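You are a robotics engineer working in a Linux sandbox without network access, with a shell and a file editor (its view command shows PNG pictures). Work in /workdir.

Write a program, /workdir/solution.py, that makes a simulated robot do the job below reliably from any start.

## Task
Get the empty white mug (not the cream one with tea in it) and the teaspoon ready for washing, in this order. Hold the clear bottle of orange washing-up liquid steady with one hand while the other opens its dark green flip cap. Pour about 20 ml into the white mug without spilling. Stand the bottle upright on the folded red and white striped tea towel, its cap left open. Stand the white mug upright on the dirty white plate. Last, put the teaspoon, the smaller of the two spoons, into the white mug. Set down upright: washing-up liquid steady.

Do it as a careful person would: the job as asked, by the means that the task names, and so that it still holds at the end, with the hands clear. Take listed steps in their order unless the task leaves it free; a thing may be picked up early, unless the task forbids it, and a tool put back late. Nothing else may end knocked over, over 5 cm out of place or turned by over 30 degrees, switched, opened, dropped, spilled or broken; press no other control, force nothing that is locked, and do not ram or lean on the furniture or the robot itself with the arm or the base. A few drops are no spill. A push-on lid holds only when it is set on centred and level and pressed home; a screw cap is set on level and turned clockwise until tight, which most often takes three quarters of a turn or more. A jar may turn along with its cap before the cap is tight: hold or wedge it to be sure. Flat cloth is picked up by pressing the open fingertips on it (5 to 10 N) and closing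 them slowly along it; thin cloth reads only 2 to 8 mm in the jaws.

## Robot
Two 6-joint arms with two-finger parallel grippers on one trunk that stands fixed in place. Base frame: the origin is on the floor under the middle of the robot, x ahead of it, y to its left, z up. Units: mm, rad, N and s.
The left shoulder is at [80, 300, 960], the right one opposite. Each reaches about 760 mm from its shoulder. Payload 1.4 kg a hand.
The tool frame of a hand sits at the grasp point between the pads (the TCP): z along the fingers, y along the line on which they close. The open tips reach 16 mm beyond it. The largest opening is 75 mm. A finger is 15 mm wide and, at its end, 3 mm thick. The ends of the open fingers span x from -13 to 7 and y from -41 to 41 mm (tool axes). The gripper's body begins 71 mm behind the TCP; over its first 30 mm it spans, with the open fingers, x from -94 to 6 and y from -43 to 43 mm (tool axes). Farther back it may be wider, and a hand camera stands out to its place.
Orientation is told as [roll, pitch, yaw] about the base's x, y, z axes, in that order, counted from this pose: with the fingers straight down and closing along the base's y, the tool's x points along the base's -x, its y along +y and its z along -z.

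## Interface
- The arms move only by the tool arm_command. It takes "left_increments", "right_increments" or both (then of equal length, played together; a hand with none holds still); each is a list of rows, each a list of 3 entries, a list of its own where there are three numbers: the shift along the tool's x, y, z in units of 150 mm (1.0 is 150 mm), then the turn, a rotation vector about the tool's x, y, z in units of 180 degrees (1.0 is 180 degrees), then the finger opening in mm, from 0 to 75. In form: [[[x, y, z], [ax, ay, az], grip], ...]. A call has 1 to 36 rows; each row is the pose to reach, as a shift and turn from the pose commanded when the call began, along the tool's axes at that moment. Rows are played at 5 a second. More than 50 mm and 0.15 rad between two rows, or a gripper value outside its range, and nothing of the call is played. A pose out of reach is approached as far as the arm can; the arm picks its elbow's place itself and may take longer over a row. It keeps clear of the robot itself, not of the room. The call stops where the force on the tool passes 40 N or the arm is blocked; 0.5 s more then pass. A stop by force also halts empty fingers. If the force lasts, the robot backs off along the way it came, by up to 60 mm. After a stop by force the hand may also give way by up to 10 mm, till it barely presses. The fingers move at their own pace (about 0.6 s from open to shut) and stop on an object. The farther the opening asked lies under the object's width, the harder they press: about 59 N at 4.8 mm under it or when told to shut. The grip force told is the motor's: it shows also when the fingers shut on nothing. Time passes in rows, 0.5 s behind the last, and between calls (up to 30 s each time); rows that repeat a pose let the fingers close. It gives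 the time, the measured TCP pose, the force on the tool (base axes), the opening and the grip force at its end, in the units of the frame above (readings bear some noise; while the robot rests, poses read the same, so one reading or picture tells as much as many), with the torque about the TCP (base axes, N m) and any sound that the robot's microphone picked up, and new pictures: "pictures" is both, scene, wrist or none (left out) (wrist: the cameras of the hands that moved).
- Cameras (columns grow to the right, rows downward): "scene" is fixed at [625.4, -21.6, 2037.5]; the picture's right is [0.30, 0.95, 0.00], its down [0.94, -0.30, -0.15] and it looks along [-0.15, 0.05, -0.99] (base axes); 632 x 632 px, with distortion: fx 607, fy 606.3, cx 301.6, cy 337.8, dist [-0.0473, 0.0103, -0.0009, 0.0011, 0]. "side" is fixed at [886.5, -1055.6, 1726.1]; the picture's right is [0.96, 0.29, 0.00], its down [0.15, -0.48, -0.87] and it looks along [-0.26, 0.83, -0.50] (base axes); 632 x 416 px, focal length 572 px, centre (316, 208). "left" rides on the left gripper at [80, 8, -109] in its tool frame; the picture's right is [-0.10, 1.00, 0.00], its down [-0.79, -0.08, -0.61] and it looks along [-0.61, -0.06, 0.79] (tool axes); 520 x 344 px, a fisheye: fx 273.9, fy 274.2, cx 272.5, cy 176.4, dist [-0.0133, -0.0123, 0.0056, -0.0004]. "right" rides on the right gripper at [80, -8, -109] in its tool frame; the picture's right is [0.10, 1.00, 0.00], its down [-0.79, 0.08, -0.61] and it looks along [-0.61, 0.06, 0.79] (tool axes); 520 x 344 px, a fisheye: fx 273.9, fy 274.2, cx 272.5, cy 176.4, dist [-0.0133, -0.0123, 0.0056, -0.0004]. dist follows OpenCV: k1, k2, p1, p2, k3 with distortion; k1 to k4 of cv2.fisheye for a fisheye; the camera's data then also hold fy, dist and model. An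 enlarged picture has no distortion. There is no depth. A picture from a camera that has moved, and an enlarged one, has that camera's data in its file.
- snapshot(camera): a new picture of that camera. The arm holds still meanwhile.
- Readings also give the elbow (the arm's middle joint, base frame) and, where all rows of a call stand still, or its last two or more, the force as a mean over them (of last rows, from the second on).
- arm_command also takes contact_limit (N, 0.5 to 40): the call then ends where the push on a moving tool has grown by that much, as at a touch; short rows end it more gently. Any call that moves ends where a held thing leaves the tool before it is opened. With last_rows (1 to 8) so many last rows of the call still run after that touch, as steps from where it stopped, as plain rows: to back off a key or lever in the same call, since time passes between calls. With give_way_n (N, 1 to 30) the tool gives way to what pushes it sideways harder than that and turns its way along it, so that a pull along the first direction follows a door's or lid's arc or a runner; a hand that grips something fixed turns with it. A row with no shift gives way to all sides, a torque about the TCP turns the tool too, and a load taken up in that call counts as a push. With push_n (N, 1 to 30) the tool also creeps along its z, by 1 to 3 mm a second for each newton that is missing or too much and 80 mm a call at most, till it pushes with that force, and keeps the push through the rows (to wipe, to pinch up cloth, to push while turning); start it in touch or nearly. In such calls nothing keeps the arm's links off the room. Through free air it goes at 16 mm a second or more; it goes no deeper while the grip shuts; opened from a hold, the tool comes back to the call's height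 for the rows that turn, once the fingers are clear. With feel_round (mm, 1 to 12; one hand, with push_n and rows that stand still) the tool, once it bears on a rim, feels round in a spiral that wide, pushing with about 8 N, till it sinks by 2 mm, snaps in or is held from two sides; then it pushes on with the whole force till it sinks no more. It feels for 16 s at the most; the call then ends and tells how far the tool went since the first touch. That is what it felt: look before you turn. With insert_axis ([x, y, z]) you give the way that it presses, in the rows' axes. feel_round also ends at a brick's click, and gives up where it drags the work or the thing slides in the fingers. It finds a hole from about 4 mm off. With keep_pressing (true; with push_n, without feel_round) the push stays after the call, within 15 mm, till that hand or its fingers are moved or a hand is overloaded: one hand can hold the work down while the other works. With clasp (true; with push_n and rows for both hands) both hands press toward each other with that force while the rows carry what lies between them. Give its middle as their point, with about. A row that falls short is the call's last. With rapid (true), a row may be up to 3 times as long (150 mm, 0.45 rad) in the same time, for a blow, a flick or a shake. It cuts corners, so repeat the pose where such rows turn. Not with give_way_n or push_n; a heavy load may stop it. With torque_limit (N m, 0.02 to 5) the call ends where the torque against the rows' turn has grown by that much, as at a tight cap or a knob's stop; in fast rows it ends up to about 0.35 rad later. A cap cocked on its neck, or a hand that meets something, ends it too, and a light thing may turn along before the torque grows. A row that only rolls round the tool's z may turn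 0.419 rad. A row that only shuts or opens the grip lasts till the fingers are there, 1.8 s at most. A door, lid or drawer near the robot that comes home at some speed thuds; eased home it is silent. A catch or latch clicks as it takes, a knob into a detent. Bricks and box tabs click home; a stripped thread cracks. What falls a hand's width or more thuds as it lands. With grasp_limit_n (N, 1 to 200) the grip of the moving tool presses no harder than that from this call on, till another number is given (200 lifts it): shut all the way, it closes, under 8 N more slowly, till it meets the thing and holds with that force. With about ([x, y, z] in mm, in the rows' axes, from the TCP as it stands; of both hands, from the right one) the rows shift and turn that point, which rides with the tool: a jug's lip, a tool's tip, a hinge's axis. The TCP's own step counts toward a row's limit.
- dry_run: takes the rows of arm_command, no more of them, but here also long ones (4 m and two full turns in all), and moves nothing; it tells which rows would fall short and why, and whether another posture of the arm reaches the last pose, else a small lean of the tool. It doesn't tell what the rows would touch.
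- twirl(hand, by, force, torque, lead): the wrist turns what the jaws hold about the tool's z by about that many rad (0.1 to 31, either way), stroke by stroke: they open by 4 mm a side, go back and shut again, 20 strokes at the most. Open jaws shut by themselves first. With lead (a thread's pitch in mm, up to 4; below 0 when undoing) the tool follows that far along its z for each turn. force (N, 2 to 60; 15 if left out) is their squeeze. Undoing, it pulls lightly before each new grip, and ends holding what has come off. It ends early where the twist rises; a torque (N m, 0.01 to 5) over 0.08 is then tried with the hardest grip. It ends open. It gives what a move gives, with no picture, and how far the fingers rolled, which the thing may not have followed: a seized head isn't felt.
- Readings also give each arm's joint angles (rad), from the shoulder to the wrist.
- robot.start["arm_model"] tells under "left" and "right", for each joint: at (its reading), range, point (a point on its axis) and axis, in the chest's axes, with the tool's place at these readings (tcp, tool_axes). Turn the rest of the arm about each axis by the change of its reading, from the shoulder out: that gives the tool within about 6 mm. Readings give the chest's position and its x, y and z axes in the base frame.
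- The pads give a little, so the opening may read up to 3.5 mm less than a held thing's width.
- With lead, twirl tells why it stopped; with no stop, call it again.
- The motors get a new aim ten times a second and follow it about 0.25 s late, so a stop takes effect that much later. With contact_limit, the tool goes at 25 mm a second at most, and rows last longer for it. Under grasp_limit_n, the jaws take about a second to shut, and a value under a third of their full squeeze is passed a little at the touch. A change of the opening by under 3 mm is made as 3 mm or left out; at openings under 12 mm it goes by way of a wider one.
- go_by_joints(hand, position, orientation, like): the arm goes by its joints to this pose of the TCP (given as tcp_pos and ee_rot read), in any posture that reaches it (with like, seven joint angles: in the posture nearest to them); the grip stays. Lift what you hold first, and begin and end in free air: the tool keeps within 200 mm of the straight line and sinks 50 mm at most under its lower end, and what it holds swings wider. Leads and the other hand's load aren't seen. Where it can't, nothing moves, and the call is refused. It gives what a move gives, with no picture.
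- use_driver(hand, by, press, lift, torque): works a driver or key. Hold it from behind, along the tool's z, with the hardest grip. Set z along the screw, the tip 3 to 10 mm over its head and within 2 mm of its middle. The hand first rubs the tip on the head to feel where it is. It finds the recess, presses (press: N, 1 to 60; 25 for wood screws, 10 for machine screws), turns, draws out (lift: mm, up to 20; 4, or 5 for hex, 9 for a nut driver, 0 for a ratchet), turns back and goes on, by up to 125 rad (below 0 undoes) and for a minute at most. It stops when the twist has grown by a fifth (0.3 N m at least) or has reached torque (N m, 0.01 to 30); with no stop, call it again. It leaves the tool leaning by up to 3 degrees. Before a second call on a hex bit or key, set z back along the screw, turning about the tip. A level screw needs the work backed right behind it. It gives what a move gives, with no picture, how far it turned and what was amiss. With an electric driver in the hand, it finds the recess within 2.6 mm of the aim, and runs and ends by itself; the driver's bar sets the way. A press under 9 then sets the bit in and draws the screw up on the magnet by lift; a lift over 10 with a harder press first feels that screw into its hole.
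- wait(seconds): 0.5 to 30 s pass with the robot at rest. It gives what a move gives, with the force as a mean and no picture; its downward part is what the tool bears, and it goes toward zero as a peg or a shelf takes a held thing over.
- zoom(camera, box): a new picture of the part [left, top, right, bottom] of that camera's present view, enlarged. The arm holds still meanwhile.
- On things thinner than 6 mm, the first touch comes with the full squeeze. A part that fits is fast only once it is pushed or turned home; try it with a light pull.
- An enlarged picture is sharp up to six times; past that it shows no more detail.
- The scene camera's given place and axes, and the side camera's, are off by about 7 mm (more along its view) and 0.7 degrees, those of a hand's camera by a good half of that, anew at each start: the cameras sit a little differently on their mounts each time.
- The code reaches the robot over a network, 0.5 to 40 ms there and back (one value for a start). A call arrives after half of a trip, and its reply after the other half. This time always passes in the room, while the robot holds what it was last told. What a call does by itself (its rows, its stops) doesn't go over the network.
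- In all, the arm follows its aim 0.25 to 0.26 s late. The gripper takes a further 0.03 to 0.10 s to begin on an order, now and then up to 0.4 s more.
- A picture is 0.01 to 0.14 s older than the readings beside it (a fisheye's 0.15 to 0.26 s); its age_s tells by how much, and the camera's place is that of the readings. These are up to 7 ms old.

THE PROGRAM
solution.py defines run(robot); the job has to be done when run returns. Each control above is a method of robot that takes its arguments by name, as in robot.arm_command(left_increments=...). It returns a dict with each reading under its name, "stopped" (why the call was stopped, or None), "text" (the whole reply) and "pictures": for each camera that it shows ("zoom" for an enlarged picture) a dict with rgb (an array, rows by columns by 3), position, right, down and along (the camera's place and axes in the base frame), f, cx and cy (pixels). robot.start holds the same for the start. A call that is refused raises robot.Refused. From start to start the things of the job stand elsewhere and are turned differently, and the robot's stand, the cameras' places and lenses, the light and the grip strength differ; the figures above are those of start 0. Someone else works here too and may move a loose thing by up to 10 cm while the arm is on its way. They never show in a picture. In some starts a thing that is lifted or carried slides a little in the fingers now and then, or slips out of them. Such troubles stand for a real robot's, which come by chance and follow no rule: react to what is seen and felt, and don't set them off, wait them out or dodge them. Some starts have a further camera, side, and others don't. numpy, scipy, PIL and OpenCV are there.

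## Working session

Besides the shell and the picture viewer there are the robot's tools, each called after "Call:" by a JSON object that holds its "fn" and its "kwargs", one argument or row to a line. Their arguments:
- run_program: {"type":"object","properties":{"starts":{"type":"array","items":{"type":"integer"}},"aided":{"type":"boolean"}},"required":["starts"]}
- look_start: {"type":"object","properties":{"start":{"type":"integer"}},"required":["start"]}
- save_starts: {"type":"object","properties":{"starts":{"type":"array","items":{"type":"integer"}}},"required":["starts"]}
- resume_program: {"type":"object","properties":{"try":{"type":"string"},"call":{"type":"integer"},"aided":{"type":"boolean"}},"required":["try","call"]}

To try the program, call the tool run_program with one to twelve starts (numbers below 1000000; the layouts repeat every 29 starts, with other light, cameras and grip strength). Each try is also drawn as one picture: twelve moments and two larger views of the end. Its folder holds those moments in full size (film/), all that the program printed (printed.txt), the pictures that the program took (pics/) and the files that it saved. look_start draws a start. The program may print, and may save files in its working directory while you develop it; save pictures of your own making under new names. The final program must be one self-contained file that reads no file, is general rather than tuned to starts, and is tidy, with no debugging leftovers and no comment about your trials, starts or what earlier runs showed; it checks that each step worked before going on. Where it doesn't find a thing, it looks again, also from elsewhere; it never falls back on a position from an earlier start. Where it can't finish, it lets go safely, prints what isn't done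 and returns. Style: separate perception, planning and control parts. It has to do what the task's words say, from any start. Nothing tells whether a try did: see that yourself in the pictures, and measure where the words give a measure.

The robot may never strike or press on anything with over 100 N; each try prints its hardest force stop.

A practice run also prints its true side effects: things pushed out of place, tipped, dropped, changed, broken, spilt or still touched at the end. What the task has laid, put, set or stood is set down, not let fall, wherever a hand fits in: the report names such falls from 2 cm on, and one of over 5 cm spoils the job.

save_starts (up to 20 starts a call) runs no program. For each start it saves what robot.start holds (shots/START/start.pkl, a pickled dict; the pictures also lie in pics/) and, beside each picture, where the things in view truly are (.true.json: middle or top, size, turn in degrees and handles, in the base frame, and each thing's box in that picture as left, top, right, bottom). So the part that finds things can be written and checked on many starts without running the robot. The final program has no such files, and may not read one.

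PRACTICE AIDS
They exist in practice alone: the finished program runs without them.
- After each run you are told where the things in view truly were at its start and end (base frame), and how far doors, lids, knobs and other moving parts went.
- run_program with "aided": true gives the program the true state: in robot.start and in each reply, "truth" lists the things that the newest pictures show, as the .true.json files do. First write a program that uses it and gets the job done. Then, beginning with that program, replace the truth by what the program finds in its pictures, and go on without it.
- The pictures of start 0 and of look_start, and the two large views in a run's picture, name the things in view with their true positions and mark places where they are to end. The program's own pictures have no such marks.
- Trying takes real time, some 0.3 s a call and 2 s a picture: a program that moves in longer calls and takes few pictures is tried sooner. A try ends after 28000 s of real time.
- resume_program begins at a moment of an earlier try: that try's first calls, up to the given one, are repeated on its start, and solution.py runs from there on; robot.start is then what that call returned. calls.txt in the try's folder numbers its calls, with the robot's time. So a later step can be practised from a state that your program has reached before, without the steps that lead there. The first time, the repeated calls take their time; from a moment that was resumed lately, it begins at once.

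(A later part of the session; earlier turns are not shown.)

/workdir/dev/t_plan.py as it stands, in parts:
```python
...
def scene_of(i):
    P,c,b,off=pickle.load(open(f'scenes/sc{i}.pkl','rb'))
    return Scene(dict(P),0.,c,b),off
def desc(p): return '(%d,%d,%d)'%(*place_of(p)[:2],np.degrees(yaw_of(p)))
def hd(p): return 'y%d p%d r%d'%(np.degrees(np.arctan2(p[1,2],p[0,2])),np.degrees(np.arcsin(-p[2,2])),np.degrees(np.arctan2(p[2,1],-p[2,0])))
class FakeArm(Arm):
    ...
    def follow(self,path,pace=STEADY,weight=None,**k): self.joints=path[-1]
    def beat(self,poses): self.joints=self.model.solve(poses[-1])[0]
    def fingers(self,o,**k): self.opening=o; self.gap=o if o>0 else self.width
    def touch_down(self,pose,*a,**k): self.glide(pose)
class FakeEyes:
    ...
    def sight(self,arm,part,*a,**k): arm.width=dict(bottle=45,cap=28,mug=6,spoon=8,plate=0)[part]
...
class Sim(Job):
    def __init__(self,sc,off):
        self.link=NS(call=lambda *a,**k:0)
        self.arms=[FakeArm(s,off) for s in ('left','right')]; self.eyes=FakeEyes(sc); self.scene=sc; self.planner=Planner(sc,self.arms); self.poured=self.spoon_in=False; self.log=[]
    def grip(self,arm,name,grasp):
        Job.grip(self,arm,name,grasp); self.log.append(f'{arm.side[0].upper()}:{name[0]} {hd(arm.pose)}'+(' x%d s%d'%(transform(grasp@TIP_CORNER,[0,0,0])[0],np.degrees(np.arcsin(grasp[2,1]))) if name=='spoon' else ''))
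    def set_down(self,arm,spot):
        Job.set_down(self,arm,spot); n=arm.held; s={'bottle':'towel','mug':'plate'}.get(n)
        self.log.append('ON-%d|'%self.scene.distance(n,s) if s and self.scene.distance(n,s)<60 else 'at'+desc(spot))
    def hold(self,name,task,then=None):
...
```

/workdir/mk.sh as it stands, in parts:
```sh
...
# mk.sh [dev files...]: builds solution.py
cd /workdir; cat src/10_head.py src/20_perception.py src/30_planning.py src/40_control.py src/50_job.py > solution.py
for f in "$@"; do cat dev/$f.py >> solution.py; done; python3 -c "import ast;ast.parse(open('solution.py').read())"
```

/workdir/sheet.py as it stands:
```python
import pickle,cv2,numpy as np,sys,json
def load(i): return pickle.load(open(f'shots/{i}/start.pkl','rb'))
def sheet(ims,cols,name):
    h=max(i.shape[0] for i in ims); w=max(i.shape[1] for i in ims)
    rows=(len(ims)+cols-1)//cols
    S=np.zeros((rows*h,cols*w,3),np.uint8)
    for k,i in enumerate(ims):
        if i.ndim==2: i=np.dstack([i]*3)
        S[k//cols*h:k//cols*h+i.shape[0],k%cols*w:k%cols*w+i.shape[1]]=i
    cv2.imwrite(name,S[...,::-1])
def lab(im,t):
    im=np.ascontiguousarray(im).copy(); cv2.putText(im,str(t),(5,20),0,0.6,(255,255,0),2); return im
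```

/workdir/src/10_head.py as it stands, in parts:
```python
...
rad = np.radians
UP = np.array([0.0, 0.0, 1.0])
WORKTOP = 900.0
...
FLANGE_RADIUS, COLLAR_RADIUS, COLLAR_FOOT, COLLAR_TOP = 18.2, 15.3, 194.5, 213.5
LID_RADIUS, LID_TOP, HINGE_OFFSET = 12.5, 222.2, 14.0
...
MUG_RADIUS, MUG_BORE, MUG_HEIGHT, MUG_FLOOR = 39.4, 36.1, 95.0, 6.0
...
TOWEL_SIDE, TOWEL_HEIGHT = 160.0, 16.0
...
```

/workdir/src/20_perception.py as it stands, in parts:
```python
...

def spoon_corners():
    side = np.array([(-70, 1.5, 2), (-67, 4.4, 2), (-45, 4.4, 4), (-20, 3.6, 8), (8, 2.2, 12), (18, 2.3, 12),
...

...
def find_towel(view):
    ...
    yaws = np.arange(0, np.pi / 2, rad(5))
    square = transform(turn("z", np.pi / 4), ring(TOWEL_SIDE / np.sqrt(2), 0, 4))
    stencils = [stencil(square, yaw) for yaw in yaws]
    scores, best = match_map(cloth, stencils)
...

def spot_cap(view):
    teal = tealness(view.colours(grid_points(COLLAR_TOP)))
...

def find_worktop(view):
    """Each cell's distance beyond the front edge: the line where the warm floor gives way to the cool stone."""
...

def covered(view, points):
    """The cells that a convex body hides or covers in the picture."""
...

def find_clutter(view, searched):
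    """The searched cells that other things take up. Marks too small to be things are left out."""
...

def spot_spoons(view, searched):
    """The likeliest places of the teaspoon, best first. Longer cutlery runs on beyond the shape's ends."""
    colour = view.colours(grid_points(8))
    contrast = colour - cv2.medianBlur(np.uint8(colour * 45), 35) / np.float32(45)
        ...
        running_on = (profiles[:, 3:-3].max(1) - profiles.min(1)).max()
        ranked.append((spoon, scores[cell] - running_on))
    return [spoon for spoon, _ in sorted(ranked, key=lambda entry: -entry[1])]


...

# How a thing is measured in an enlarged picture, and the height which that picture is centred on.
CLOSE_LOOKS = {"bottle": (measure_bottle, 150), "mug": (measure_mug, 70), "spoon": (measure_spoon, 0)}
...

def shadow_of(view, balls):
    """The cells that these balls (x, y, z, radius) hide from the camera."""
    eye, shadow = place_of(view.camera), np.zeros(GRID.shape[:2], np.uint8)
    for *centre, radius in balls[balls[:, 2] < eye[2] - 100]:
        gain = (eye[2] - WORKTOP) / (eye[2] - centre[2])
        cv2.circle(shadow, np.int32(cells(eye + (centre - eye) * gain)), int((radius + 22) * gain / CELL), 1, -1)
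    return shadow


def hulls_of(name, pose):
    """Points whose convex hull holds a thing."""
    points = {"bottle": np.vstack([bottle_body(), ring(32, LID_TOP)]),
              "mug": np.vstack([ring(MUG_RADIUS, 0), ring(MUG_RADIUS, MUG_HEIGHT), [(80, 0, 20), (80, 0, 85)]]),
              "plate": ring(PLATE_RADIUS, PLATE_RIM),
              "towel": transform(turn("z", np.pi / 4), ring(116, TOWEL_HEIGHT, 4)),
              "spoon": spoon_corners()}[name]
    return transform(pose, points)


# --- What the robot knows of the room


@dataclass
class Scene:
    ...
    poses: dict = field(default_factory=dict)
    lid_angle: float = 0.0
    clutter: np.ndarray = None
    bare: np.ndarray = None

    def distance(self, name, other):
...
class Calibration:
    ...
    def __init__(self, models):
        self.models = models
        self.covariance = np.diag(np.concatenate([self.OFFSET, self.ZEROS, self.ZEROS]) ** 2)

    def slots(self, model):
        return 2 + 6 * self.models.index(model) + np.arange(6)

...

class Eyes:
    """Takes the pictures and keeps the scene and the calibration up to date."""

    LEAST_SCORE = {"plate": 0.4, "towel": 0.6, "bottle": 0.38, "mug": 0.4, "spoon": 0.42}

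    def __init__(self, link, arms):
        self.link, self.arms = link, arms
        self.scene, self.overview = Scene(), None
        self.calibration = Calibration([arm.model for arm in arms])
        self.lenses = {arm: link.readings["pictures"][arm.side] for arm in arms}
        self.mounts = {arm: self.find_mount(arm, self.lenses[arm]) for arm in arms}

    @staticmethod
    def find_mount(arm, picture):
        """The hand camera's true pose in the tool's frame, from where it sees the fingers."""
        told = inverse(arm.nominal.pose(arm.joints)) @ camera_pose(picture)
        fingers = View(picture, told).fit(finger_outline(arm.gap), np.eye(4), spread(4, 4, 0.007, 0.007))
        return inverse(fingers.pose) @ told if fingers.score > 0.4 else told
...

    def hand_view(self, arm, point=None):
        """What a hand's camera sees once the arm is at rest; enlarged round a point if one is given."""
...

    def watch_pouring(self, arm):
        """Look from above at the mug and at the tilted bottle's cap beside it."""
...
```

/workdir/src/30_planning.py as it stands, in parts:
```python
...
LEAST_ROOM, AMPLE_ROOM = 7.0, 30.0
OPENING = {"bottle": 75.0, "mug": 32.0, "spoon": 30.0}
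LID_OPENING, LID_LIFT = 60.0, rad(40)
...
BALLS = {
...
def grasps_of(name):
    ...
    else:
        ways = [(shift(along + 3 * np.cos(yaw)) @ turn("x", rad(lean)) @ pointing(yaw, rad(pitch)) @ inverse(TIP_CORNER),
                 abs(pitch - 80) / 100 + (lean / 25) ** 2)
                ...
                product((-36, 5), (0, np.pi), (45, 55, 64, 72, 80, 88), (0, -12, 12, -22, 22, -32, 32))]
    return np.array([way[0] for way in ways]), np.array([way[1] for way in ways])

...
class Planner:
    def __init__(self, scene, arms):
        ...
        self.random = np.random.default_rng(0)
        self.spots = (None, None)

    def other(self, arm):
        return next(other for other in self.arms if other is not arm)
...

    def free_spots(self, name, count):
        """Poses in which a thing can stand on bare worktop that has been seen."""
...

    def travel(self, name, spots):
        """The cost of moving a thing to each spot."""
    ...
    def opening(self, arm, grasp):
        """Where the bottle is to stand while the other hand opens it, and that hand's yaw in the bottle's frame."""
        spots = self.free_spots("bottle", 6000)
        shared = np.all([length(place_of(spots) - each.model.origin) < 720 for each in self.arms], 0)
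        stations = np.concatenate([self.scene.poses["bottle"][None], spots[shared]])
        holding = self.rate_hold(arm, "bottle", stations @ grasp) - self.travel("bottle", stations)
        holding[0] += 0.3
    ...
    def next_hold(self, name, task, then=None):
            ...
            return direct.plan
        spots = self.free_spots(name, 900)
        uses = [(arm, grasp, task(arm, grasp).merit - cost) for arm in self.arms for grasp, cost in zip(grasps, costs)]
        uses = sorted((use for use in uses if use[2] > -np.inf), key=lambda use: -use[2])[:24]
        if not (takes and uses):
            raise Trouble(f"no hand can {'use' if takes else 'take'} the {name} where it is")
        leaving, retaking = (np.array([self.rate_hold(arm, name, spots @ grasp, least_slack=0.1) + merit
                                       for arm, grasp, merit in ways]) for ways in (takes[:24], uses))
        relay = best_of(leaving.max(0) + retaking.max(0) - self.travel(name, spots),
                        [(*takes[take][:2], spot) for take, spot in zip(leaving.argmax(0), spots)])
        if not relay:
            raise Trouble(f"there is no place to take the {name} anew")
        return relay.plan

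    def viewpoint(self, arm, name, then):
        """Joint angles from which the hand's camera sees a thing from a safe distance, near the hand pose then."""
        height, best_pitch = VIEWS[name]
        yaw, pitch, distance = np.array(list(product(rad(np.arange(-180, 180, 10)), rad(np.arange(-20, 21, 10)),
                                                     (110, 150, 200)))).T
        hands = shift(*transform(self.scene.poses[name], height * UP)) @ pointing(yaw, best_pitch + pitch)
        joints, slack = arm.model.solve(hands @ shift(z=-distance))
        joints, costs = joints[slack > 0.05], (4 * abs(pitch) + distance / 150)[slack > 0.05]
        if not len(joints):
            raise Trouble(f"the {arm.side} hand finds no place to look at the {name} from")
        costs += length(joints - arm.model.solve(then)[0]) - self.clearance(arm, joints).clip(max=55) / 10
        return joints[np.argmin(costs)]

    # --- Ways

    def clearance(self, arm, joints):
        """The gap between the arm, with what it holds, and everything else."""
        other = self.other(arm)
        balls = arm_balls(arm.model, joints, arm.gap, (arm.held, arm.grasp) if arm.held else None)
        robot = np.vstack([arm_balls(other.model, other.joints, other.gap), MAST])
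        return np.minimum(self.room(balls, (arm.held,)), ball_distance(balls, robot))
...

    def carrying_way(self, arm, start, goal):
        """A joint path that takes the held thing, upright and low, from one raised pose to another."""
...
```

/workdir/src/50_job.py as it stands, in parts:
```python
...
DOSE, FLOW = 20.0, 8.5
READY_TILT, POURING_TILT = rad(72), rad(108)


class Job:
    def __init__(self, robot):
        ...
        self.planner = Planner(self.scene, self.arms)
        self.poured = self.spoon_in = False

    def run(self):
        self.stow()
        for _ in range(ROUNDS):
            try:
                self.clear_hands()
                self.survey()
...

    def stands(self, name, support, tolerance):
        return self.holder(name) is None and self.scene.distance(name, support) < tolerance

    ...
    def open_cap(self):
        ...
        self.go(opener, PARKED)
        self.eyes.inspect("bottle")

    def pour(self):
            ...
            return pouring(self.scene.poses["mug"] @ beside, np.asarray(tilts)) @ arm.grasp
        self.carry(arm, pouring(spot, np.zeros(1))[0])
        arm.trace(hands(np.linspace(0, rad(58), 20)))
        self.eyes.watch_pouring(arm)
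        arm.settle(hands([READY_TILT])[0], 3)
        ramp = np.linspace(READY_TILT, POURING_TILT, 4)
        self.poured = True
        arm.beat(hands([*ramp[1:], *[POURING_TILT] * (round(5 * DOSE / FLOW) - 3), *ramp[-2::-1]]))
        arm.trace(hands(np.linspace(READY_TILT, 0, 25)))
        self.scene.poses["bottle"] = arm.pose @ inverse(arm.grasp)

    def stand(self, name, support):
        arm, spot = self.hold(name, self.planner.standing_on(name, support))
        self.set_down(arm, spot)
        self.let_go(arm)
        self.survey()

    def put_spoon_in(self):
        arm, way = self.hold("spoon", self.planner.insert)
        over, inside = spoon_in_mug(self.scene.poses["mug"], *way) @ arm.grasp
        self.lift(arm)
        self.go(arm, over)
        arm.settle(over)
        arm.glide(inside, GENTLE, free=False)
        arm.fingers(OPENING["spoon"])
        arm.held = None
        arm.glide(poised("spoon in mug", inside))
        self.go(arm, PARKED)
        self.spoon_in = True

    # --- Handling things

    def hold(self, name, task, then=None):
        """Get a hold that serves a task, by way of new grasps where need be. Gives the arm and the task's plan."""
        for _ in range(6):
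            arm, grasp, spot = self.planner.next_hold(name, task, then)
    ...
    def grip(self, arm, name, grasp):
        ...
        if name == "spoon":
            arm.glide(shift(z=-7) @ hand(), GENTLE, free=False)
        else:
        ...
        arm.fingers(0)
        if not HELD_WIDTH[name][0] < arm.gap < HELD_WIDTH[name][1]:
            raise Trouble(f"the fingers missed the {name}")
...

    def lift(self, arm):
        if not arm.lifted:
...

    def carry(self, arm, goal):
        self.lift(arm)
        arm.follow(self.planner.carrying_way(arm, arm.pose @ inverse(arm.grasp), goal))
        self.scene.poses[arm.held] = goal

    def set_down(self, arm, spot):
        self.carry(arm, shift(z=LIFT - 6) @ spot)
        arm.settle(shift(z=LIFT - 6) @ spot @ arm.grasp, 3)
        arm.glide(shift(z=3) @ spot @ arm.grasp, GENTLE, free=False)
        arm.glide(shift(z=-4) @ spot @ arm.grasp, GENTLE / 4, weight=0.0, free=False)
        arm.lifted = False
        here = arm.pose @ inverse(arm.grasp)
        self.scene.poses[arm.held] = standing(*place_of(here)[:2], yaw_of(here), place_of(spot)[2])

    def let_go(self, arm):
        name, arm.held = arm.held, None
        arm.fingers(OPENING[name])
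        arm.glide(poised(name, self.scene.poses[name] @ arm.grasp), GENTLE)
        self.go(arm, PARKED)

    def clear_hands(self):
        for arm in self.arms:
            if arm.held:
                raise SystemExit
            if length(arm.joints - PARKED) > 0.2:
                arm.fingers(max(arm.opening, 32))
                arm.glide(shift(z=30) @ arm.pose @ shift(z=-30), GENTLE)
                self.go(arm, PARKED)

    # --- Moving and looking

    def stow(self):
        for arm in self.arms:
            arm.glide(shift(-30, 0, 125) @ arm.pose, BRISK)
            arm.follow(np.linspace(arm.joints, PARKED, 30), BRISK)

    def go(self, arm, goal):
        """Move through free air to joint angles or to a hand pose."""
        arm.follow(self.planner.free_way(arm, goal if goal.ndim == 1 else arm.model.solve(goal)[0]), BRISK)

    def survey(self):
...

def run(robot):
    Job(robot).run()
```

```bash
cd /workdir; python3 - <<'EOF'
p='src/20_perception.py'; s=open(p).read()
def between(a,b,new):
    global s
    i=s.index(a); j=s.index(b,i) if b else len(s); s=s[:i]+new+s[j:]
between("def spot_cap","def find_worktop",'''def spot_bottle(view, _):
    """Where the dark green cap is."""
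    teal = tealness(view.colours(grid_points(COLLAR_TOP)))
    scores = cv2.filter2D(teal.clip(0, 0.3), -1, disc(14) / disc(14).sum())
    return [standing(*GRID[cell]) for cell in peaks(scores, 1)]


def spot_mug(view, poses):
    """The rim of a mug's size that is most nearly as white as the plate's and has no dark tea inside."""
    plate_rim = transform(poses["plate"], ring(PLATE_RADIUS - 9, PLATE_RIM - 3))
    if not view.shows(plate_rim).all():
        return []
    white = np.median(view.colours(plate_rim), 0)
    band = np.vstack([ring(MUG_RADIUS + 1, 0)[[*range(48), 0]], ring(MUG_BORE - 2, 0)[[0, *range(47, -1, -1)]]])
    scores, _ = match_map(brightness(view.colours(grid_points(MUG_HEIGHT))), [stencil(band)])
    ranked = []
    for cell in peaks(scores, 8):
        mug = view.fit(strokes(ring(MUG_RADIUS, MUG_HEIGHT), 48), standing(*GRID[cell]), spread(3))
        rim, inside = (np.median(view.colours(transform(mug.pose, ring(radius, MUG_HEIGHT))), 0) - white
                       for radius in (MUG_RADIUS - 2, 16))
        dullness = max(-0.1 - brightness(rim), 0) + max(-1.1 - brightness(inside), 0)
        ranked.append((mug.score - 3 * abs(warmth(rim)) - 2 * dullness, mug.pose))
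    return [pose for merit, pose in sorted(ranked, key=lambda entry: -entry[0])[:1] if merit > 0.1]


''')
between("def find_clutter","def find_clutter",'''def beside(view, poses):
    """The cells in view where none of these things is seen."""
    taken = np.max([covered(view, hull_of(name, pose)) for name, pose in poses.items()], 0)
    return view.shows(grid_points(0)) & (cv2.dilate(taken, disc(12)) == 0)


''')
between("def spot_spoons","    colour = view.colours(grid_points(8))",'''def spot_spoon(view, poses):
    """The likeliest place of the teaspoon. Longer cutlery runs on beyond the shape's ends."""
    searched = beside(view, {name: pose for name, pose in poses.items() if name != "spoon"}) & (find_worktop(view) > 10)
''')
s=s.replace("""        ranked.append((spoon, scores[cell] - running_on))
    return [spoon for spoon, _ in sorted(ranked, key=lambda entry: -entry[1])]
""","""        ranked.append((scores[cell] - running_on, spoon))
    return [pose for _, pose in sorted(ranked, key=lambda entry: -entry[0])[:1]]
""")
between("# How a thing is measured","def shadow_of",'''def spoon_in_mug_score(view, mug):
    """How well the best of the ways in which a spoon can lean in the mug fits the picture."""
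    toward, skew, lean = np.array(list(product(rad(np.arange(0, 360, 2)), rad(np.arange(-25, 26, 5)),
                                               rad([10, 17, 24, 31])))).T
    poses = (mug @ turn("z", toward) @ shift(MUG_BORE - 1, 0, MUG_HEIGHT) @ turn("z", skew)
             @ turn("y", lean - np.pi / 2))
    handle = strokes([(-45, 2.3, 0), (12, 4.4, 0), (32, 4.4, 0)], 24, closed=False)
    return view.agreement(np.vstack([handle, handle * [1, -1, 1]]), poses, 1.5).max()


def mug_floor(view, mug):
    """Points of the mug's floor that the camera sees through its mouth."""
    points = transform(mug, np.vstack([ring(radius, MUG_FLOOR + 4) for radius in (8, 16, 22, 28)]))
    in_mouth = along_sight(view, points, place_of(mug)[2] + MUG_HEIGHT)
    return points[length(in_mouth - place_of(mug)[:2]) < MUG_BORE - 4]


def outline_of(part, view, pose):
    """What a thing, or the bottle's shut cap, is known by where it is expected."""
    outline = {"bottle": lambda: np.vstack([flank_outline(view, pose), collar_side_outline(view, pose)[::2]]),
               "cap": lambda: np.vstack([collar_side_outline(view, pose), lid_side_outline(view, pose)]),
               "towel": lambda: strokes(towel_corners(), 96), "spoon": lambda: strokes(spoon_corners(), 130),
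               "mug": rim_outline, "plate": plate_outline}[part]()
    return outline[view.shows(transform(pose, outline[:, 0]))]


''')
between("def covered","def beside",'''def along_sight(view, points, height=WORKTOP):
    """Where the lines of sight to points cross a height."""
    eye = place_of(view.camera)
    return (eye + (points - eye) * (eye[2] - height) / np.maximum(eye[2] - points[:, 2:], 1))[:, :2]


def covered(view, points):
    """The cells that a convex body hides or covers in the picture."""
    corners = cv2.convexHull(np.int32(cells(along_sight(view, points))))
    return cv2.fillConvexPoly(np.zeros(GRID.shape[:2], np.uint8), corners, 1)


''')
between("def shadow_of","# --- What the robot knows",'''def shadow_of(view, balls):
    """The cells that these balls (x, y, z, radius) hide from the camera."""
    eye, shadow = place_of(view.camera), np.zeros(GRID.shape[:2], np.uint8)
    for ball, centre in zip(balls, cells(along_sight(view, balls[:, :3]))):
        gain = (eye[2] - WORKTOP) / (eye[2] - ball[2])
        cv2.circle(shadow, np.int32(centre), int((ball[3] + 20) * gain / CELL), 1, -1)
    return shadow


def unhidden(view, points, balls):
    return look_up(shadow_of(view, balls), cells(along_sight(view, points))) == 0


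def hull_of(name, pose):
    """Points whose convex hull holds a thing."""
    points = {"bottle": np.vstack([bottle_body(), ring(32, LID_TOP)]),
              "mug": np.vstack([ring(MUG_RADIUS, 0), ring(MUG_RADIUS, MUG_HEIGHT), [(80, 0, 20), (80, 0, 85)]]),
              "plate": ring(PLATE_RADIUS, PLATE_RIM), "towel": towel_corners() * 1.03, "spoon": spoon_corners()}[name]
    return transform(pose, points)


''')
s=s.replace('''def spoon_corners():''','''def towel_corners():
    return transform(turn("z", np.pi / 4), ring(TOWEL_SIDE / np.sqrt(2), TOWEL_HEIGHT - 4, 4))


def spoon_corners():''')
s=s.replace('''    square = transform(turn("z", np.pi / 4), ring(TOWEL_SIDE / np.sqrt(2), 0, 4))
    stencils = [stencil(square, yaw) for yaw in yaws]''','''    stencils = [stencil(towel_corners(), yaw) for yaw in yaws]''')
s=s.replace('''    lid_angle: float = 0.0
    clutter''','''    lid_angle: float = 0.0
    liquid_in_mug: bool = False
    spoon_in_mug: bool = False
    clutter''')
s=s.replace('''        self.models = models
        self.covariance = np.diag(np.concatenate([self.OFFSET, self.ZEROS, self.ZEROS]) ** 2)
''','''        self.models = models
        self.covariance = np.diag(np.concatenate([self.OFFSET, self.ZEROS, self.ZEROS]) ** 2)
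        for model in models:
            model.offset, model.zero = np.zeros(3), np.zeros(6)
''')
between("class Eyes","    @staticmethod",'''class Eyes:
    """Takes the pictures and keeps the scene and the calibration up to date."""

    LEAST_SCORE = {"plate": 0.4, "towel": 0.6, "bottle": 0.38, "mug": 0.55, "spoon": 0.42}
    # How a thing is spotted in an overview and measured in an enlarged picture, and the height to centre that on.
    CLOSE_LOOKS = {"bottle": (spot_bottle, measure_bottle, 150), "mug": (spot_mug, measure_mug, 70),
                   "spoon": (spot_spoon, measure_spoon, 0)}

    def __init__(self, link, arms):
        self.link, self.arms = link, arms
        self.scene, self.scores = Scene(), {}
        self.overview = View(link.readings["pictures"]["scene"])
        self.calibration = Calibration([arm.model for arm in arms])
        self.lenses = {arm: link.readings["pictures"][arm.side] for arm in arms}
        self.mounts = {arm: self.find_mount(arm, self.lenses[arm]) for arm in arms}

''')
between("    def hand_view","    def watch_pouring",'''    def hand_view(self, arm, point=None, radius=42):
        """What a hand's camera sees once the arm is at rest; enlarged round a point if one is given."""
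        self.link.call("wait", seconds=0.5)
        camera = arm.pose @ self.mounts[arm]
        if point is None:
            return View(self.picture(arm.side), camera)
        box = View(self.lenses[arm], camera).box(point, radius)
        return View(self.link.call("zoom", camera=arm.side, box=box)["pictures"]["zoom"], camera)

    def renew_overview(self):
        self.overview = View(self.picture("scene"))

    def forget_calibration(self):
        self.calibration = Calibration(self.calibration.models)

    def note(self, name, sighting):
        """Take a sighting into the scene if it is good enough, and tell whether it is."""
        if sighting.score < self.LEAST_SCORE[name]:
            return False
        self.scene.poses[name], self.scores[name] = sighting.pose, sighting.score
        if sighting.lid is not None:
            self.scene.lid_angle = sighting.lid
        return True

    def measure(self, name, guess, arm=None):
        _, measure, height = self.CLOSE_LOOKS[name]
        point = transform(guess, height * UP)
        return measure(self.close_up(point) if arm is None else self.hand_view(arm, point, 100), guess)

    def find(self, name, arm=None):
        """Look for a thing where it was last and then all over, from above or with a hand's camera."""
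        scene, view = self.scene, self.overview if arm is None else self.hand_view(arm)
        if name not in self.CLOSE_LOOKS:
            return self.note(name, {"plate": find_plate, "towel": find_towel}[name](view))
        sightings = [self.measure(name, scene.poses[name])] if name in scene.poses and arm is None else []
        if not sightings or sightings[0].score < 0.85 * self.scores[name]:
            spot = self.CLOSE_LOOKS[name][0]
            sightings += [self.measure(name, scene.supported(guess), arm) for guess in spot(view, scene.poses)]
        return bool(sightings) and self.note(name, max(sightings, key=lambda sighting: sighting.score))

    def map_worktop(self, robot_balls):
        """Note what else is on the worktop, and where it is bare."""
        view, worktop = self.overview, find_worktop(self.overview)
        open_to_view = shadow_of(view, robot_balls) == 0
        clutter = find_clutter(view, (worktop > 10) & open_to_view & beside(view, self.scene.poses))
        bare = (worktop > 0) & open_to_view & view.shows(grid_points(0)) & ~clutter
        self.scene.clutter, self.scene.bare = (np.float32(ndimage.distance_transform_edt(region) * CELL)
                                               for region in (~clutter, bare))

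    def look_into_mug(self, robot_balls):
        """Note whether the spoon is in the mug, and liquid, as far as its floor shows."""
        mug = self.scene.poses["mug"]
        view = self.close_up(transform(mug, 70 * UP))
        floor, rim = mug_floor(view, mug), transform(mug, ring(MUG_RADIUS - 1.6, MUG_HEIGHT))
        floor, rim = (points[unhidden(view, points, robot_balls)] for points in (floor, rim))
        if len(floor) > 10 and len(rim) > 10:
            tint = np.median(warmth(view.colours(floor))) - np.median(warmth(view.colours(rim)))
            self.scene.liquid_in_mug = tint > 0.15
        self.scene.spoon_in_mug = len(rim) > 40 and spoon_in_mug_score(view, mug) > 0.5

    def confirm(self, name, robot_balls):
        """Make sure that what the robot does not hide of a thing is still where it was in the overview."""
        view, pose = View(self.picture("scene")), self.scene.poses[name]
        outline = outline_of(name, view, pose)
        outline = outline[unhidden(view, transform(pose, outline[:, 0]), robot_balls)]
        if len(outline) > 15 and view.agreement(outline, pose, 1.5) < 0.5 * self.overview.agreement(outline, pose, 1.5):
            raise Trouble(f"the {name} has been moved")

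''')
open(p,'w').write(s)

p='src/40_control.py'; s=open(p).read()
s=s.replace('''    def fingers(self''','''    def touch_down(self, pose, above, press):
        """Sink toward a pose in steps, from that far above it, till the hand is borne from below.
        It then gives up the load's weight and aims press lower than it is."""
        self.glide(shift(z=above) @ pose, GENTLE, free=False)
        lags = [place_of(self.pose - pose)[2] - above]
        for height in np.arange(above - 5, -22, -5):
            self.trace(straight(shift(z=height + 5) @ pose, shift(z=height) @ pose), GENTLE, free=False)
            lags.append(place_of(self.pose - pose)[2] - height)
            if lags[-1] > min(lags) + 3.5 and lags[-1] > 3:
                break
        self.glide(shift(z=-press) @ self.pose, GENTLE, weight=0.0, free=False)

    def fingers(self''')
open(p,'w').write(s)

p='src/30_planning.py'; s=open(p).read()
between('        ways = [(shift(along','    return np.array([way[0]','''        leanings = [(-36, 0), (-30, 10), (-30, -10), (-24, 0), (-24, 17), (-24, -17),
                    (6, 0), (6, 14), (6, -14), (6, 28), (6, -28)]
        ways = [(shift(along + 3 * np.cos(yaw), -2.5 * np.sign(lean)) @ turn("x", rad(lean))
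                 @ pointing(yaw, rad(pitch)) @ inverse(TIP_CORNER), abs(pitch - 80) / 100 + (lean / 20) ** 2)
                for (along, lean), yaw, pitch in product(leanings, (0, np.pi), (45, 55, 64, 72, 80, 88))]
''')
s=s.replace('"spoon": 30.0}','"spoon": 27.0}')
between('        self.spots = (None','    def other','''
''')
between('    def free_spots','    def travel','''    def free_spots(self, name, count, arms):
        """Poses within these arms' range in which a thing can stand on bare worktop that has been seen."""
        random = np.random.default_rng(0)
        places = GRID[::3, ::3][self.scene.bare[::3, ::3] > 15]
        places = places[np.all([length(places - arm.model.origin[:2]) < 730 for arm in arms], 0)]
        if not len(places):
            return np.zeros((0, 4, 4))
        spots = standing(*random.choice(places, count).T, random.uniform(-np.pi, np.pi, count))
        footprint = placed(spots, BALLS[name] * [1, 1, 0, 1])
        on_top = (look_up(self.scene.bare, cells(footprint)) - footprint[..., 3]).min(-1)
        return spots[(on_top > 18) & (self.room(footprint, (name,), floor=500) > 20)]

''')
between('        spots = self.free_spots("bottle"','        holding = self','''        stations = np.concatenate([self.scene.poses["bottle"][None], self.free_spots("bottle", 5000, self.arms)])
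''')
between('        spots = self.free_spots(name, 900)','    def viewpoint','''        uses = [(arm, grasp, task(arm, grasp).merit - cost) for arm in self.arms for grasp, cost in zip(grasps, costs)]
        uses = sorted((use for use in uses if use[2] > -np.inf), key=lambda use: -use[2])
        if not (takes and uses):
            raise Trouble(f"no hand can {'use' if takes else 'take'} the {name} where it is")
        relay = self.relay(name, takes[:16], uses[:16], 2000) or self.relay(name, takes, uses[:60], 8000)
        if not relay:
            raise Trouble(f"there is no place to take the {name} anew")
        return relay.plan

    def relay(self, name, takes, uses, count):
        """The best spot to put a thing with one of the holds takes, so that one of the holds uses can be had."""
        best = Choice()
        for pair in product(self.arms, repeat=2):
            spots = self.free_spots(name, count, pair)
            first, second = ([hold for hold in holds if hold[0] is arm] for holds, arm in zip((takes, uses), pair))
            if first and second and len(spots):
                leaving, retaking = (np.array([self.rate_hold(arm, name, spots @ grasp, least_slack=0.08) + merit
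                                               for arm, grasp, merit in holds]) for holds in (first, second))
                choice = best_of(leaving.max(0) + retaking.max(0) - self.travel(name, spots),
                                 [(*first[take][:2], spot) for take, spot in zip(leaving.argmax(0), spots)])
                best = max(best, choice, key=lambda entry: entry.merit)
        return best

    def rest(self, arm):
        """Where the held thing can be put down."""
        spots = self.free_spots(arm.held, 6000, [arm])
        choice = best_of(self.rate_hold(arm, arm.held, spots @ arm.grasp) - 2 * self.travel(arm.held, spots), spots)
        if not choice:
            raise Trouble(f"there is no place to put the {arm.held} down")
        return choice.plan

''')
open(p,'w').write(s)

p='src/50_job.py'; s=open(p).read()
between('        self.poured = self.spoon_in','    def stands','''        self.pours = 0

    def run(self):
        for _ in range(ROUNDS):
            try:
                self.clear_hands()
                self.survey()
                if self.undone():
                    self.calibrate()
                for _ in range(8):
                    if not self.undone():
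                        return
                    self.undone()[0][1]()
            except Trouble as trouble:
                print(f"Looking again, as {trouble}.")
        self.give_up()

    def give_up(self):
        try:
            self.clear_hands()
        except Trouble as trouble:
            print(f"The hands could not be cleared, as {trouble}.")
        print("Not done:", "; ".join(step for step, _ in self.undone()))

    def undone(self):
        scene = self.scene
        steps = [("open the cap", scene.lid_angle > rad(105), self.open_cap),
                 ("pour into the mug", self.pours > 0 and scene.liquid_in_mug or self.pours > 1, self.pour),
                 ("stand the bottle on the towel", self.stands("bottle", "towel", 55),
                  lambda: self.stand("bottle", "towel")),
                 ("stand the mug on the plate", self.stands("mug", "plate", 28), lambda: self.stand("mug", "plate")),
                 ("put the teaspoon into the mug", scene.spoon_in_mug, self.put_spoon_in)]
        return [(step, action) for step, done, action in steps if not done]

''')
s=s.replace('''        return self.holder(name) is None and self.scene.distance(name, support) < tolerance''','''        return ({name, support} <= set(self.scene.poses) and self.holder(name) is None
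                and self.scene.distance(name, support) < tolerance)''')
s=s.replace('''        self.eyes.inspect("bottle")
''','''        if not self.eyes.note("bottle", self.eyes.measure("bottle", self.scene.poses["bottle"])):
            raise Trouble("the lid is not to be seen")
''')
between('        self.carry(arm, pouring(spot','    # --- Handling','''        self.carry(arm, pouring(spot, np.zeros(1))[0])
        self.eyes.confirm("mug", self.robot_balls())
        try:
            arm.trace(hands(np.linspace(0, rad(58), 20)))
            self.eyes.watch_pouring(arm)
            arm.settle(hands([READY_TILT])[0], 3)
            ramp = np.linspace(READY_TILT, POURING_TILT, 4)
            self.pours, self.scene.liquid_in_mug = self.pours + 1, True
            arm.beat(hands([*ramp[1:], *[POURING_TILT] * (round(5 * DOSE / FLOW) - 3), *ramp[-2::-1]]))
        finally:
            tilt = np.arccos((arm.pose @ inverse(arm.grasp))[2, 2])
            arm.trace(hands(np.linspace(min(tilt, READY_TILT), 0, 25)))
        self.eyes.look_into_mug(self.robot_balls())

    def stand(self, name, support):
        arm, spot = self.hold(name, self.planner.standing_on(name, support))
        self.set_down(arm, spot, support)
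        self.let_go(arm)
        self.survey()

    def put_spoon_in(self):
        arm, way = self.hold("spoon", self.planner.insert)
        over, inside = spoon_in_mug(self.scene.poses["mug"], *way)
        self.carry(arm, over)
        arm.settle(over @ arm.grasp)
        self.eyes.confirm("mug", self.robot_balls())
        arm.glide(inside @ arm.grasp, GENTLE, free=False)
        arm.fingers(OPENING["spoon"])
        arm.held = None
        arm.glide(poised("spoon in mug", inside @ arm.grasp))
        self.go(arm, PARKED)
        self.survey()

''')
s=s.replace('''            arm.glide(shift(z=-7) @ hand(), GENTLE, free=False)''','''            arm.touch_down(hand(), 6, 10)''')
between('        if not HELD_WIDTH[name][0]','    def lift','''        if not grips(arm, name):
            raise Trouble(f"the fingers missed the {name}")
        arm.held, arm.grasp, arm.lifted = name, grasp, False

''')
between('    def carry','def run(robot)','''    def carry(self, arm, goal):
        self.lift(arm)
        start = arm.pose @ inverse(arm.grasp)
        if arm.held == "spoon" and min(start[2, 2], goal[2, 2]) < 0.9:
            self.go(arm, goal @ arm.grasp)
        else:
            arm.follow(self.planner.carrying_way(arm, start, goal))
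        if not grips(arm, arm.held):
            raise Trouble(f"the {arm.held} has slipped")
        self.scene.poses[arm.held] = goal

    def set_down(self, arm, spot, support=None):
        self.carry(arm, shift(z=LIFT) @ spot)
        if support:
            self.eyes.confirm(support, self.robot_balls())
        arm.settle(shift(z=LIFT) @ spot @ arm.grasp, 3)
        arm.touch_down(spot @ arm.grasp, 14, 1)
        arm.lifted = False
        self.scene.poses[arm.held] = self.scene.supported(arm.pose @ inverse(arm.grasp))

    def let_go(self, arm):
        name, arm.held, arm.weight = arm.held, None, 0.0
        arm.fingers(OPENING[name])
        arm.glide(poised(name, arm.pose), GENTLE)
        self.go(arm, PARKED)

    def clear_hands(self):
        """Put down what is held and park both arms, an empty one first."""
        for arm in sorted(self.arms, key=lambda arm: arm.held is not None):
            if arm.held:
                if arm.lifted and grips(arm, arm.held):
                    self.set_down(arm, self.planner.rest(arm))
                self.let_go(arm)
            elif length(arm.joints - PARKED) > 0.2:
                arm.fingers(arm.opening or 40 + 35 * (arm.gap > 15))
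                steep = arm.pose[2, 2] < -0.35
                arm.glide(shift(z=50) @ arm.pose if steep else shift(z=12) @ arm.pose @ shift(z=-50), GENTLE)
                self.go(arm, PARKED)

    # --- Moving and looking

    def go(self, arm, goal):
        """Move through free air to joint angles or to a hand pose."""
        arm.follow(self.planner.free_way(arm, goal if goal.ndim == 1 else arm.model.solve(goal)[0]), BRISK)

    def robot_balls(self):
        return np.vstack([arm_balls(arm.model, arm.joints, arm.gap, (arm.held, arm.grasp) if arm.held else None)
                          for arm in self.arms])

    def survey(self):
        """Find the things, with both arms parked, and see what is in the mug."""
        self.eyes.renew_overview()
        for name in ("plate", "towel", "bottle", "mug"):
            self.search(name)
        self.eyes.look_into_mug(self.robot_balls())
        if self.scene.spoon_in_mug:
            self.scene.poses["spoon"] = spoon_in_mug(self.scene.poses["mug"], *np.zeros(4))[1]
        else:
            self.search("spoon")
        self.eyes.map_worktop(self.robot_balls())

    def search(self, name):
        """Look for a thing from above, and else from the hands' lookouts, high over the worktop."""
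        if self.eyes.find(name):
            return
        for arm, lookout in product(self.arms, LOOKOUTS):
            arm.follow(np.linspace(arm.joints, lookout, 30), BRISK)
            found = self.eyes.find(name, arm)
            arm.follow(np.linspace(arm.joints, PARKED, 30), BRISK)
            if found:
                return
        raise Trouble(f"the {name} is not to be seen")

    def look_at(self, arm, name, then):
        self.go(arm, self.planner.viewpoint(arm, name, then))
        self.eyes.sight(arm, name)

    def calibrate(self):
        """Bring each arm into agreement with the scene camera, by a look at the plate or the mug."""
        self.eyes.forget_calibration()
        for arm in self.arms:
            nearest = min(("plate", "mug"), key=lambda name: length(place_of(self.scene.poses[name]) - arm.model.origin))
            self.look_at(arm, nearest, arm.pose)
            self.go(arm, PARKED)


def grips(arm, name):
    return HELD_WIDTH[name][0] < arm.gap < HELD_WIDTH[name][1]


''')
s=s.replace('''    def run(self):
        for _ in range(ROUNDS):''','''    def run(self):
        for arm in self.arms:
            arm.glide(shift(-30, 0, 125) @ arm.pose, BRISK)
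            arm.follow(np.linspace(arm.joints, PARKED, 30), BRISK)
        for _ in range(ROUNDS):''')
s=s.replace("READY_TILT, POURING_TILT = rad(72), rad(108)\n","READY_TILT, POURING_TILT = rad(72), rad(108)\nLOOKOUTS = np.array([[swivel, 0.1, 1.2, 1.3, np.pi / 2, 0.0] for swivel in (0.4, -0.2)])\n")
open(p,'w').write(s)
p='dev/t_plan.py'; s=open(p).read()
s=s.replace("Scene(dict(P),0.,c,b)","Scene(dict(P),clutter=c,bare=b)").replace("self.poured=self.spoon_in=False","self.pours=0").replace("def set_down(self,arm,spot):\n        Job.set_down(self,arm,spot)","def put_spoon_in(self): Job.put_spoon_in(self); self.scene.spoon_in_mug=True\n    def set_down(self,arm,spot,*a):\n        Job.set_down(self,arm,spot,*a)")
open(p,'w').write(s)
EOF
export PYTHONPATH=$PYTHONPATH:.; export OMP_NUM_THREADS=1 OPENBLAS_NUM_THREADS=1
python3 - <<'EOF'
exec(open('dev/t_plan.py').read().split("if __name__")[0])
k=Kinematics('right',[0,0,960])
for q in [PARKED,*LOOKOUTS,np.array([0,-.1,1.2,1.5,np.pi/2,0]),np.array([0,.1,1.0,1.5,np.pi/2,0])]: p=k.pose(q); print(place_of(p),hd(p),(arm_balls(k,q,75)[:,2]).min())
EOF
(python3 dev/t_plan.py 0 1 2 3 4 5 6 7 8 9 > /tmp/a.txt 2>&1 &  python3 dev/t_plan.py 10 11 12 13 14 15 16 17 18 19 > /tmp/b.txt 2>&1; wait); cat /tmp/a.txt /tmp/b.txt
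```

```text
[ 323.55 -300.   1176.98] y0 p21 r0 1074.7263280926732
[ 384.87 -162.65 1117.55] y22 p58 r0 1102.9749227581058
[ 405.69 -370.07 1117.55] y-11 p58 r0 1102.9749227581058
[ 331.11 -300.   1158.8 ] y0 p58 r0 1109.2506247917038
[ 383.82 -300.   1158.8 ] y0 p58 r0 1109.2506247917038
0  R:b y69 p0 r0 [2.3] at(556,88,-84) at(556,106,-165) R:b y14 p0 r0 [1.8] [1.7] ON-17| L:m y-46 p40 r0 [2.8] ON-0| R:s y12 p80 r0 x-39 s0 IN lean10 h12 y0 p0 r0 [2.0] 4s
1  R:b y34 p0 r0 [2.0] at(490,64,87) at(556,82,6) L:b y6 p0 r0 [1.6] [2.5] ON-0| L:m y-45 p39 r0 [2.5] ON-0| R:s y7 p64 r0 x3 s0 at(472,-326,-112) R:s y67 p87 r0 x-39 s0 IN lean10 h1 y0 p7 r0 [2.5] 10s
2  R:b y74 p0 r0 [1.8] at(466,226,97) [1.8] [2.0] ON-12| L:m y-49 p39 r0 [2.7] ON-0| R:s y-23 p63 r0 x-27 s0 at(466,-200,125) R:s y23 p79 r78 x-33 s10 IN lean10 h12 y24 p7 r-3 [2.3] 8s
3  L:b y-31 p0 r0 [2.1] at(478,100,120) [1.6] [2.1] ON-11| L:m y-24 p40 r0 [2.5] ON-0| R:s y-12 p45 r0 x-33 s0 IN lean20 h12 y71 p41 r152 [0.9] 3s
4  L:b y2 p0 r0 [1.4] at(502,64,-76) [1.5] [2.0] ON-12| L:m y-30 p40 r0 [2.6] ON-0| R:s y-35 p80 r0 x-39 s0 IN lean10 h12 y44 p0 r0 [2.0] 7s
5  R:b y39 p0 r0 [2.1] at(472,148,94) FAIL there is no place to take the bottle anew 4s
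6  L:b y-10 p0 r0 [2.5] at(394,16,-70) [1.6] [0.5] ON-26| L:m y-77 p29 r0 [2.7] ON-0| R:s y21 p72 r0 x-39 s0 IN lean20 h12 y44 p2 r0 [1.5] 7s
7  FAIL no hand can take the bottle where it is 3s
8  L:b y-31 p0 r0 [1.7] at(436,-224,-98) [1.1] [2.5] ON-0| L:m y-28 p50 r0 [2.6] ON-0| R:s y22 p55 r0 x-33 s0 IN lean0 h12 y90 p35 r180 [1.6] 3s
9  R:b y24 p0 r0 [1.9] at(526,76,87) at(520,94,8) L:b y8 p0 r0 [1.5] [2.2] ON-9| L:m y-36 p29 r0 [2.6] ON-0| R:s y14 p75 r45 x-33 s10 IN lean10 h12 y40 p0 r0 [1.8] 4s
10  L:b y-5 p0 r0 [2.4] at(460,52,-79) at(490,46,-46) L:b y-46 p0 r0 [1.6] [2.4] ON-6| L:m y-21 p39 r0 [2.7] ON-0| R:s y-19 p71 r0 x-39 s0 IN lean20 h12 y44 p2 r0 [1.5] 6s
11  R:b y34 p0 r0 [2.0] at(508,106,78) [1.7] [1.5] ON-17| L:m y-3 p49 r0 at(496,10,18) R:m y48 p49 r0 [2.8] ON-0| R:s y3 p52 r-23 x3 s-14 at(496,-440,-112) R:s y-10 p79 r-78 x-33 s-10 IN lean10 h12 y-24 p7 r3 [2.3] 10s
12  L:b y16 p0 r0 [2.1] at(508,-32,-83) [1.4] [-0.8] FAIL the left arm finds no clear way 11s
13  R:b y70 p0 r0 [2.1] at(478,190,101) at(478,190,12) L:b y12 p0 r0 [1.7] [2.4] ON-5| L:m y-38 p29 r0 [2.7] ON-0| R:s y-14 p79 r78 x-33 s10 IN lean10 h12 y24 p7 r-3 [2.3] 6s
14  R:b y46 p0 r0 [2.3] at(436,112,-89) [1.7] [2.4] ON-6| L:m y28 p59 r0 at(466,16,122) R:m y12 p59 r0 [2.8] ON-0| R:s y-7 p80 r0 x-39 s0 IN lean10 h12 y44 p0 r0 [2.0] 7s
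15  R:b y0 p0 r0 [1.7] at(586,70,77) [1.6] at(514,106,8) L:b y8 p0 r0 [1.8] ON-18| L:m y-57 p40 r0 [2.7] ON-0| R:s y-30 p63 r0 x3 s0 at(448,-284,120) R:s y-59 p87 r0 x-39 s0 IN lean10 h1 y0 p7 r0 [2.5] 10s
16  R:b y73 p0 r0 [2.3] [1.7] [2.1] ON-11| L:m y-46 p29 r0 [2.6] ON-0| R:s y-28 p72 r83 x-27 s17 IN lean10 h12 y16 p6 r-4 [2.2] 3s
17  R:b y40 p0 r0 [2.0] at(520,124,85) [1.7] [2.5] ON-0| L:m y-28 p30 r0 [2.6] ON-0| R:s y-66 p53 r17 x-33 s10 at(460,-410,99) R:s y-80 p87 r0 x-39 s0 IN lean10 h1 y44 p7 r0 [2.5] 10s
18  FAIL the left hand finds no place to look at the mug from 0s
19  L:b y38 p0 r0 [2.2] at(430,34,-74) [1.3] [2.0] ON-12| L:m y-42 p29 r0 [2.6] ON-0| R:s y17 p79 r-78 x-33 s-10 IN lean10 h12 y20 p7 r3 [2.3] 8s
```

```bash
cd /workdir; cat dev/t_map.py | head -30; cat > dev/t_map.py <<'EOF'
exec(open('dev/t_plan.py').read().split("if __name__")[0])
from sheet import *
def draw(sc,text='',extra=()):
    im=np.zeros(GRID.shape[:2]+(3,),np.uint8); im[sc.bare>0]=(70,70,70); im[sc.clutter==0]=(200,60,60)
    for n,p in sc.poses.items():
        cv2.fillConvexPoly(im,cv2.convexHull(np.int32(cells(hull_of(n,p)))),dict(bottle=(255,160,0),mug=(255,255,255),plate=(160,160,200),towel=(200,120,160),spoon=(0,255,255))[n])
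    b=sc.poses['bottle']; cv2.line(im,*[tuple(np.int32(cells(transform(b,q)))) for q in ([0,0,0],[0,-50,0])],(0,255,0),2)
    for y in (-300,300): cv2.circle(im,tuple(np.int32(cells(np.array([60,y])))),370,(0,90,200),1); cv2.circle(im,tuple(np.int32(cells(np.array([60,y])))),10,(0,90,200),-1)
    for p in extra: cv2.circle(im,tuple(np.int32(cells(p))),1,(0,255,0),-1)
    return lab(np.ascontiguousarray(im[100:600,100:850][::-1,::-1]),text)
if __name__=='__main__': sheet([draw(scene_of(int(i))[0],i) for i in sys.argv[1:]],2,'view/a.png')
EOF
export PYTHONPATH=$PYTHONPATH:.; python3 dev/t_map.py 5 7 12 6
```

```text
from dev.t_plan import *
from sheet import *
ims=[]
for i in map(int,sys.argv[1:]):
    sc,off=scene_of(i); v=View(look(i)['scene'])
    im=(np.exp(v.colours(grid_points(0)))-12)*1.3; im[~v.shows(grid_points(0))]=0
    im[sc.clutter==0,2]+=120; im[(sc.bare>0)&(sc.bare<4)]=(0,255,0)
    im=np.uint8(im.clip(0,255)).copy()
    for n,p in sc.poses.items():
        for a,b,h,t,_,_ in PRISMS[n]:
            for e in (a,b): cv2.circle(im,tuple(int(x) for x in cells(transform(p,(*e,0)))),int((h+t)/CELL),(255,255,0),1)
    ims.append(lab(cv2.resize(im[200:,100:-100][::-1,::-1],None,fx=1.,fy=1.,interpolation=cv2.INTER_AREA),i))
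sheet(ims,2,'view/a.png')
```

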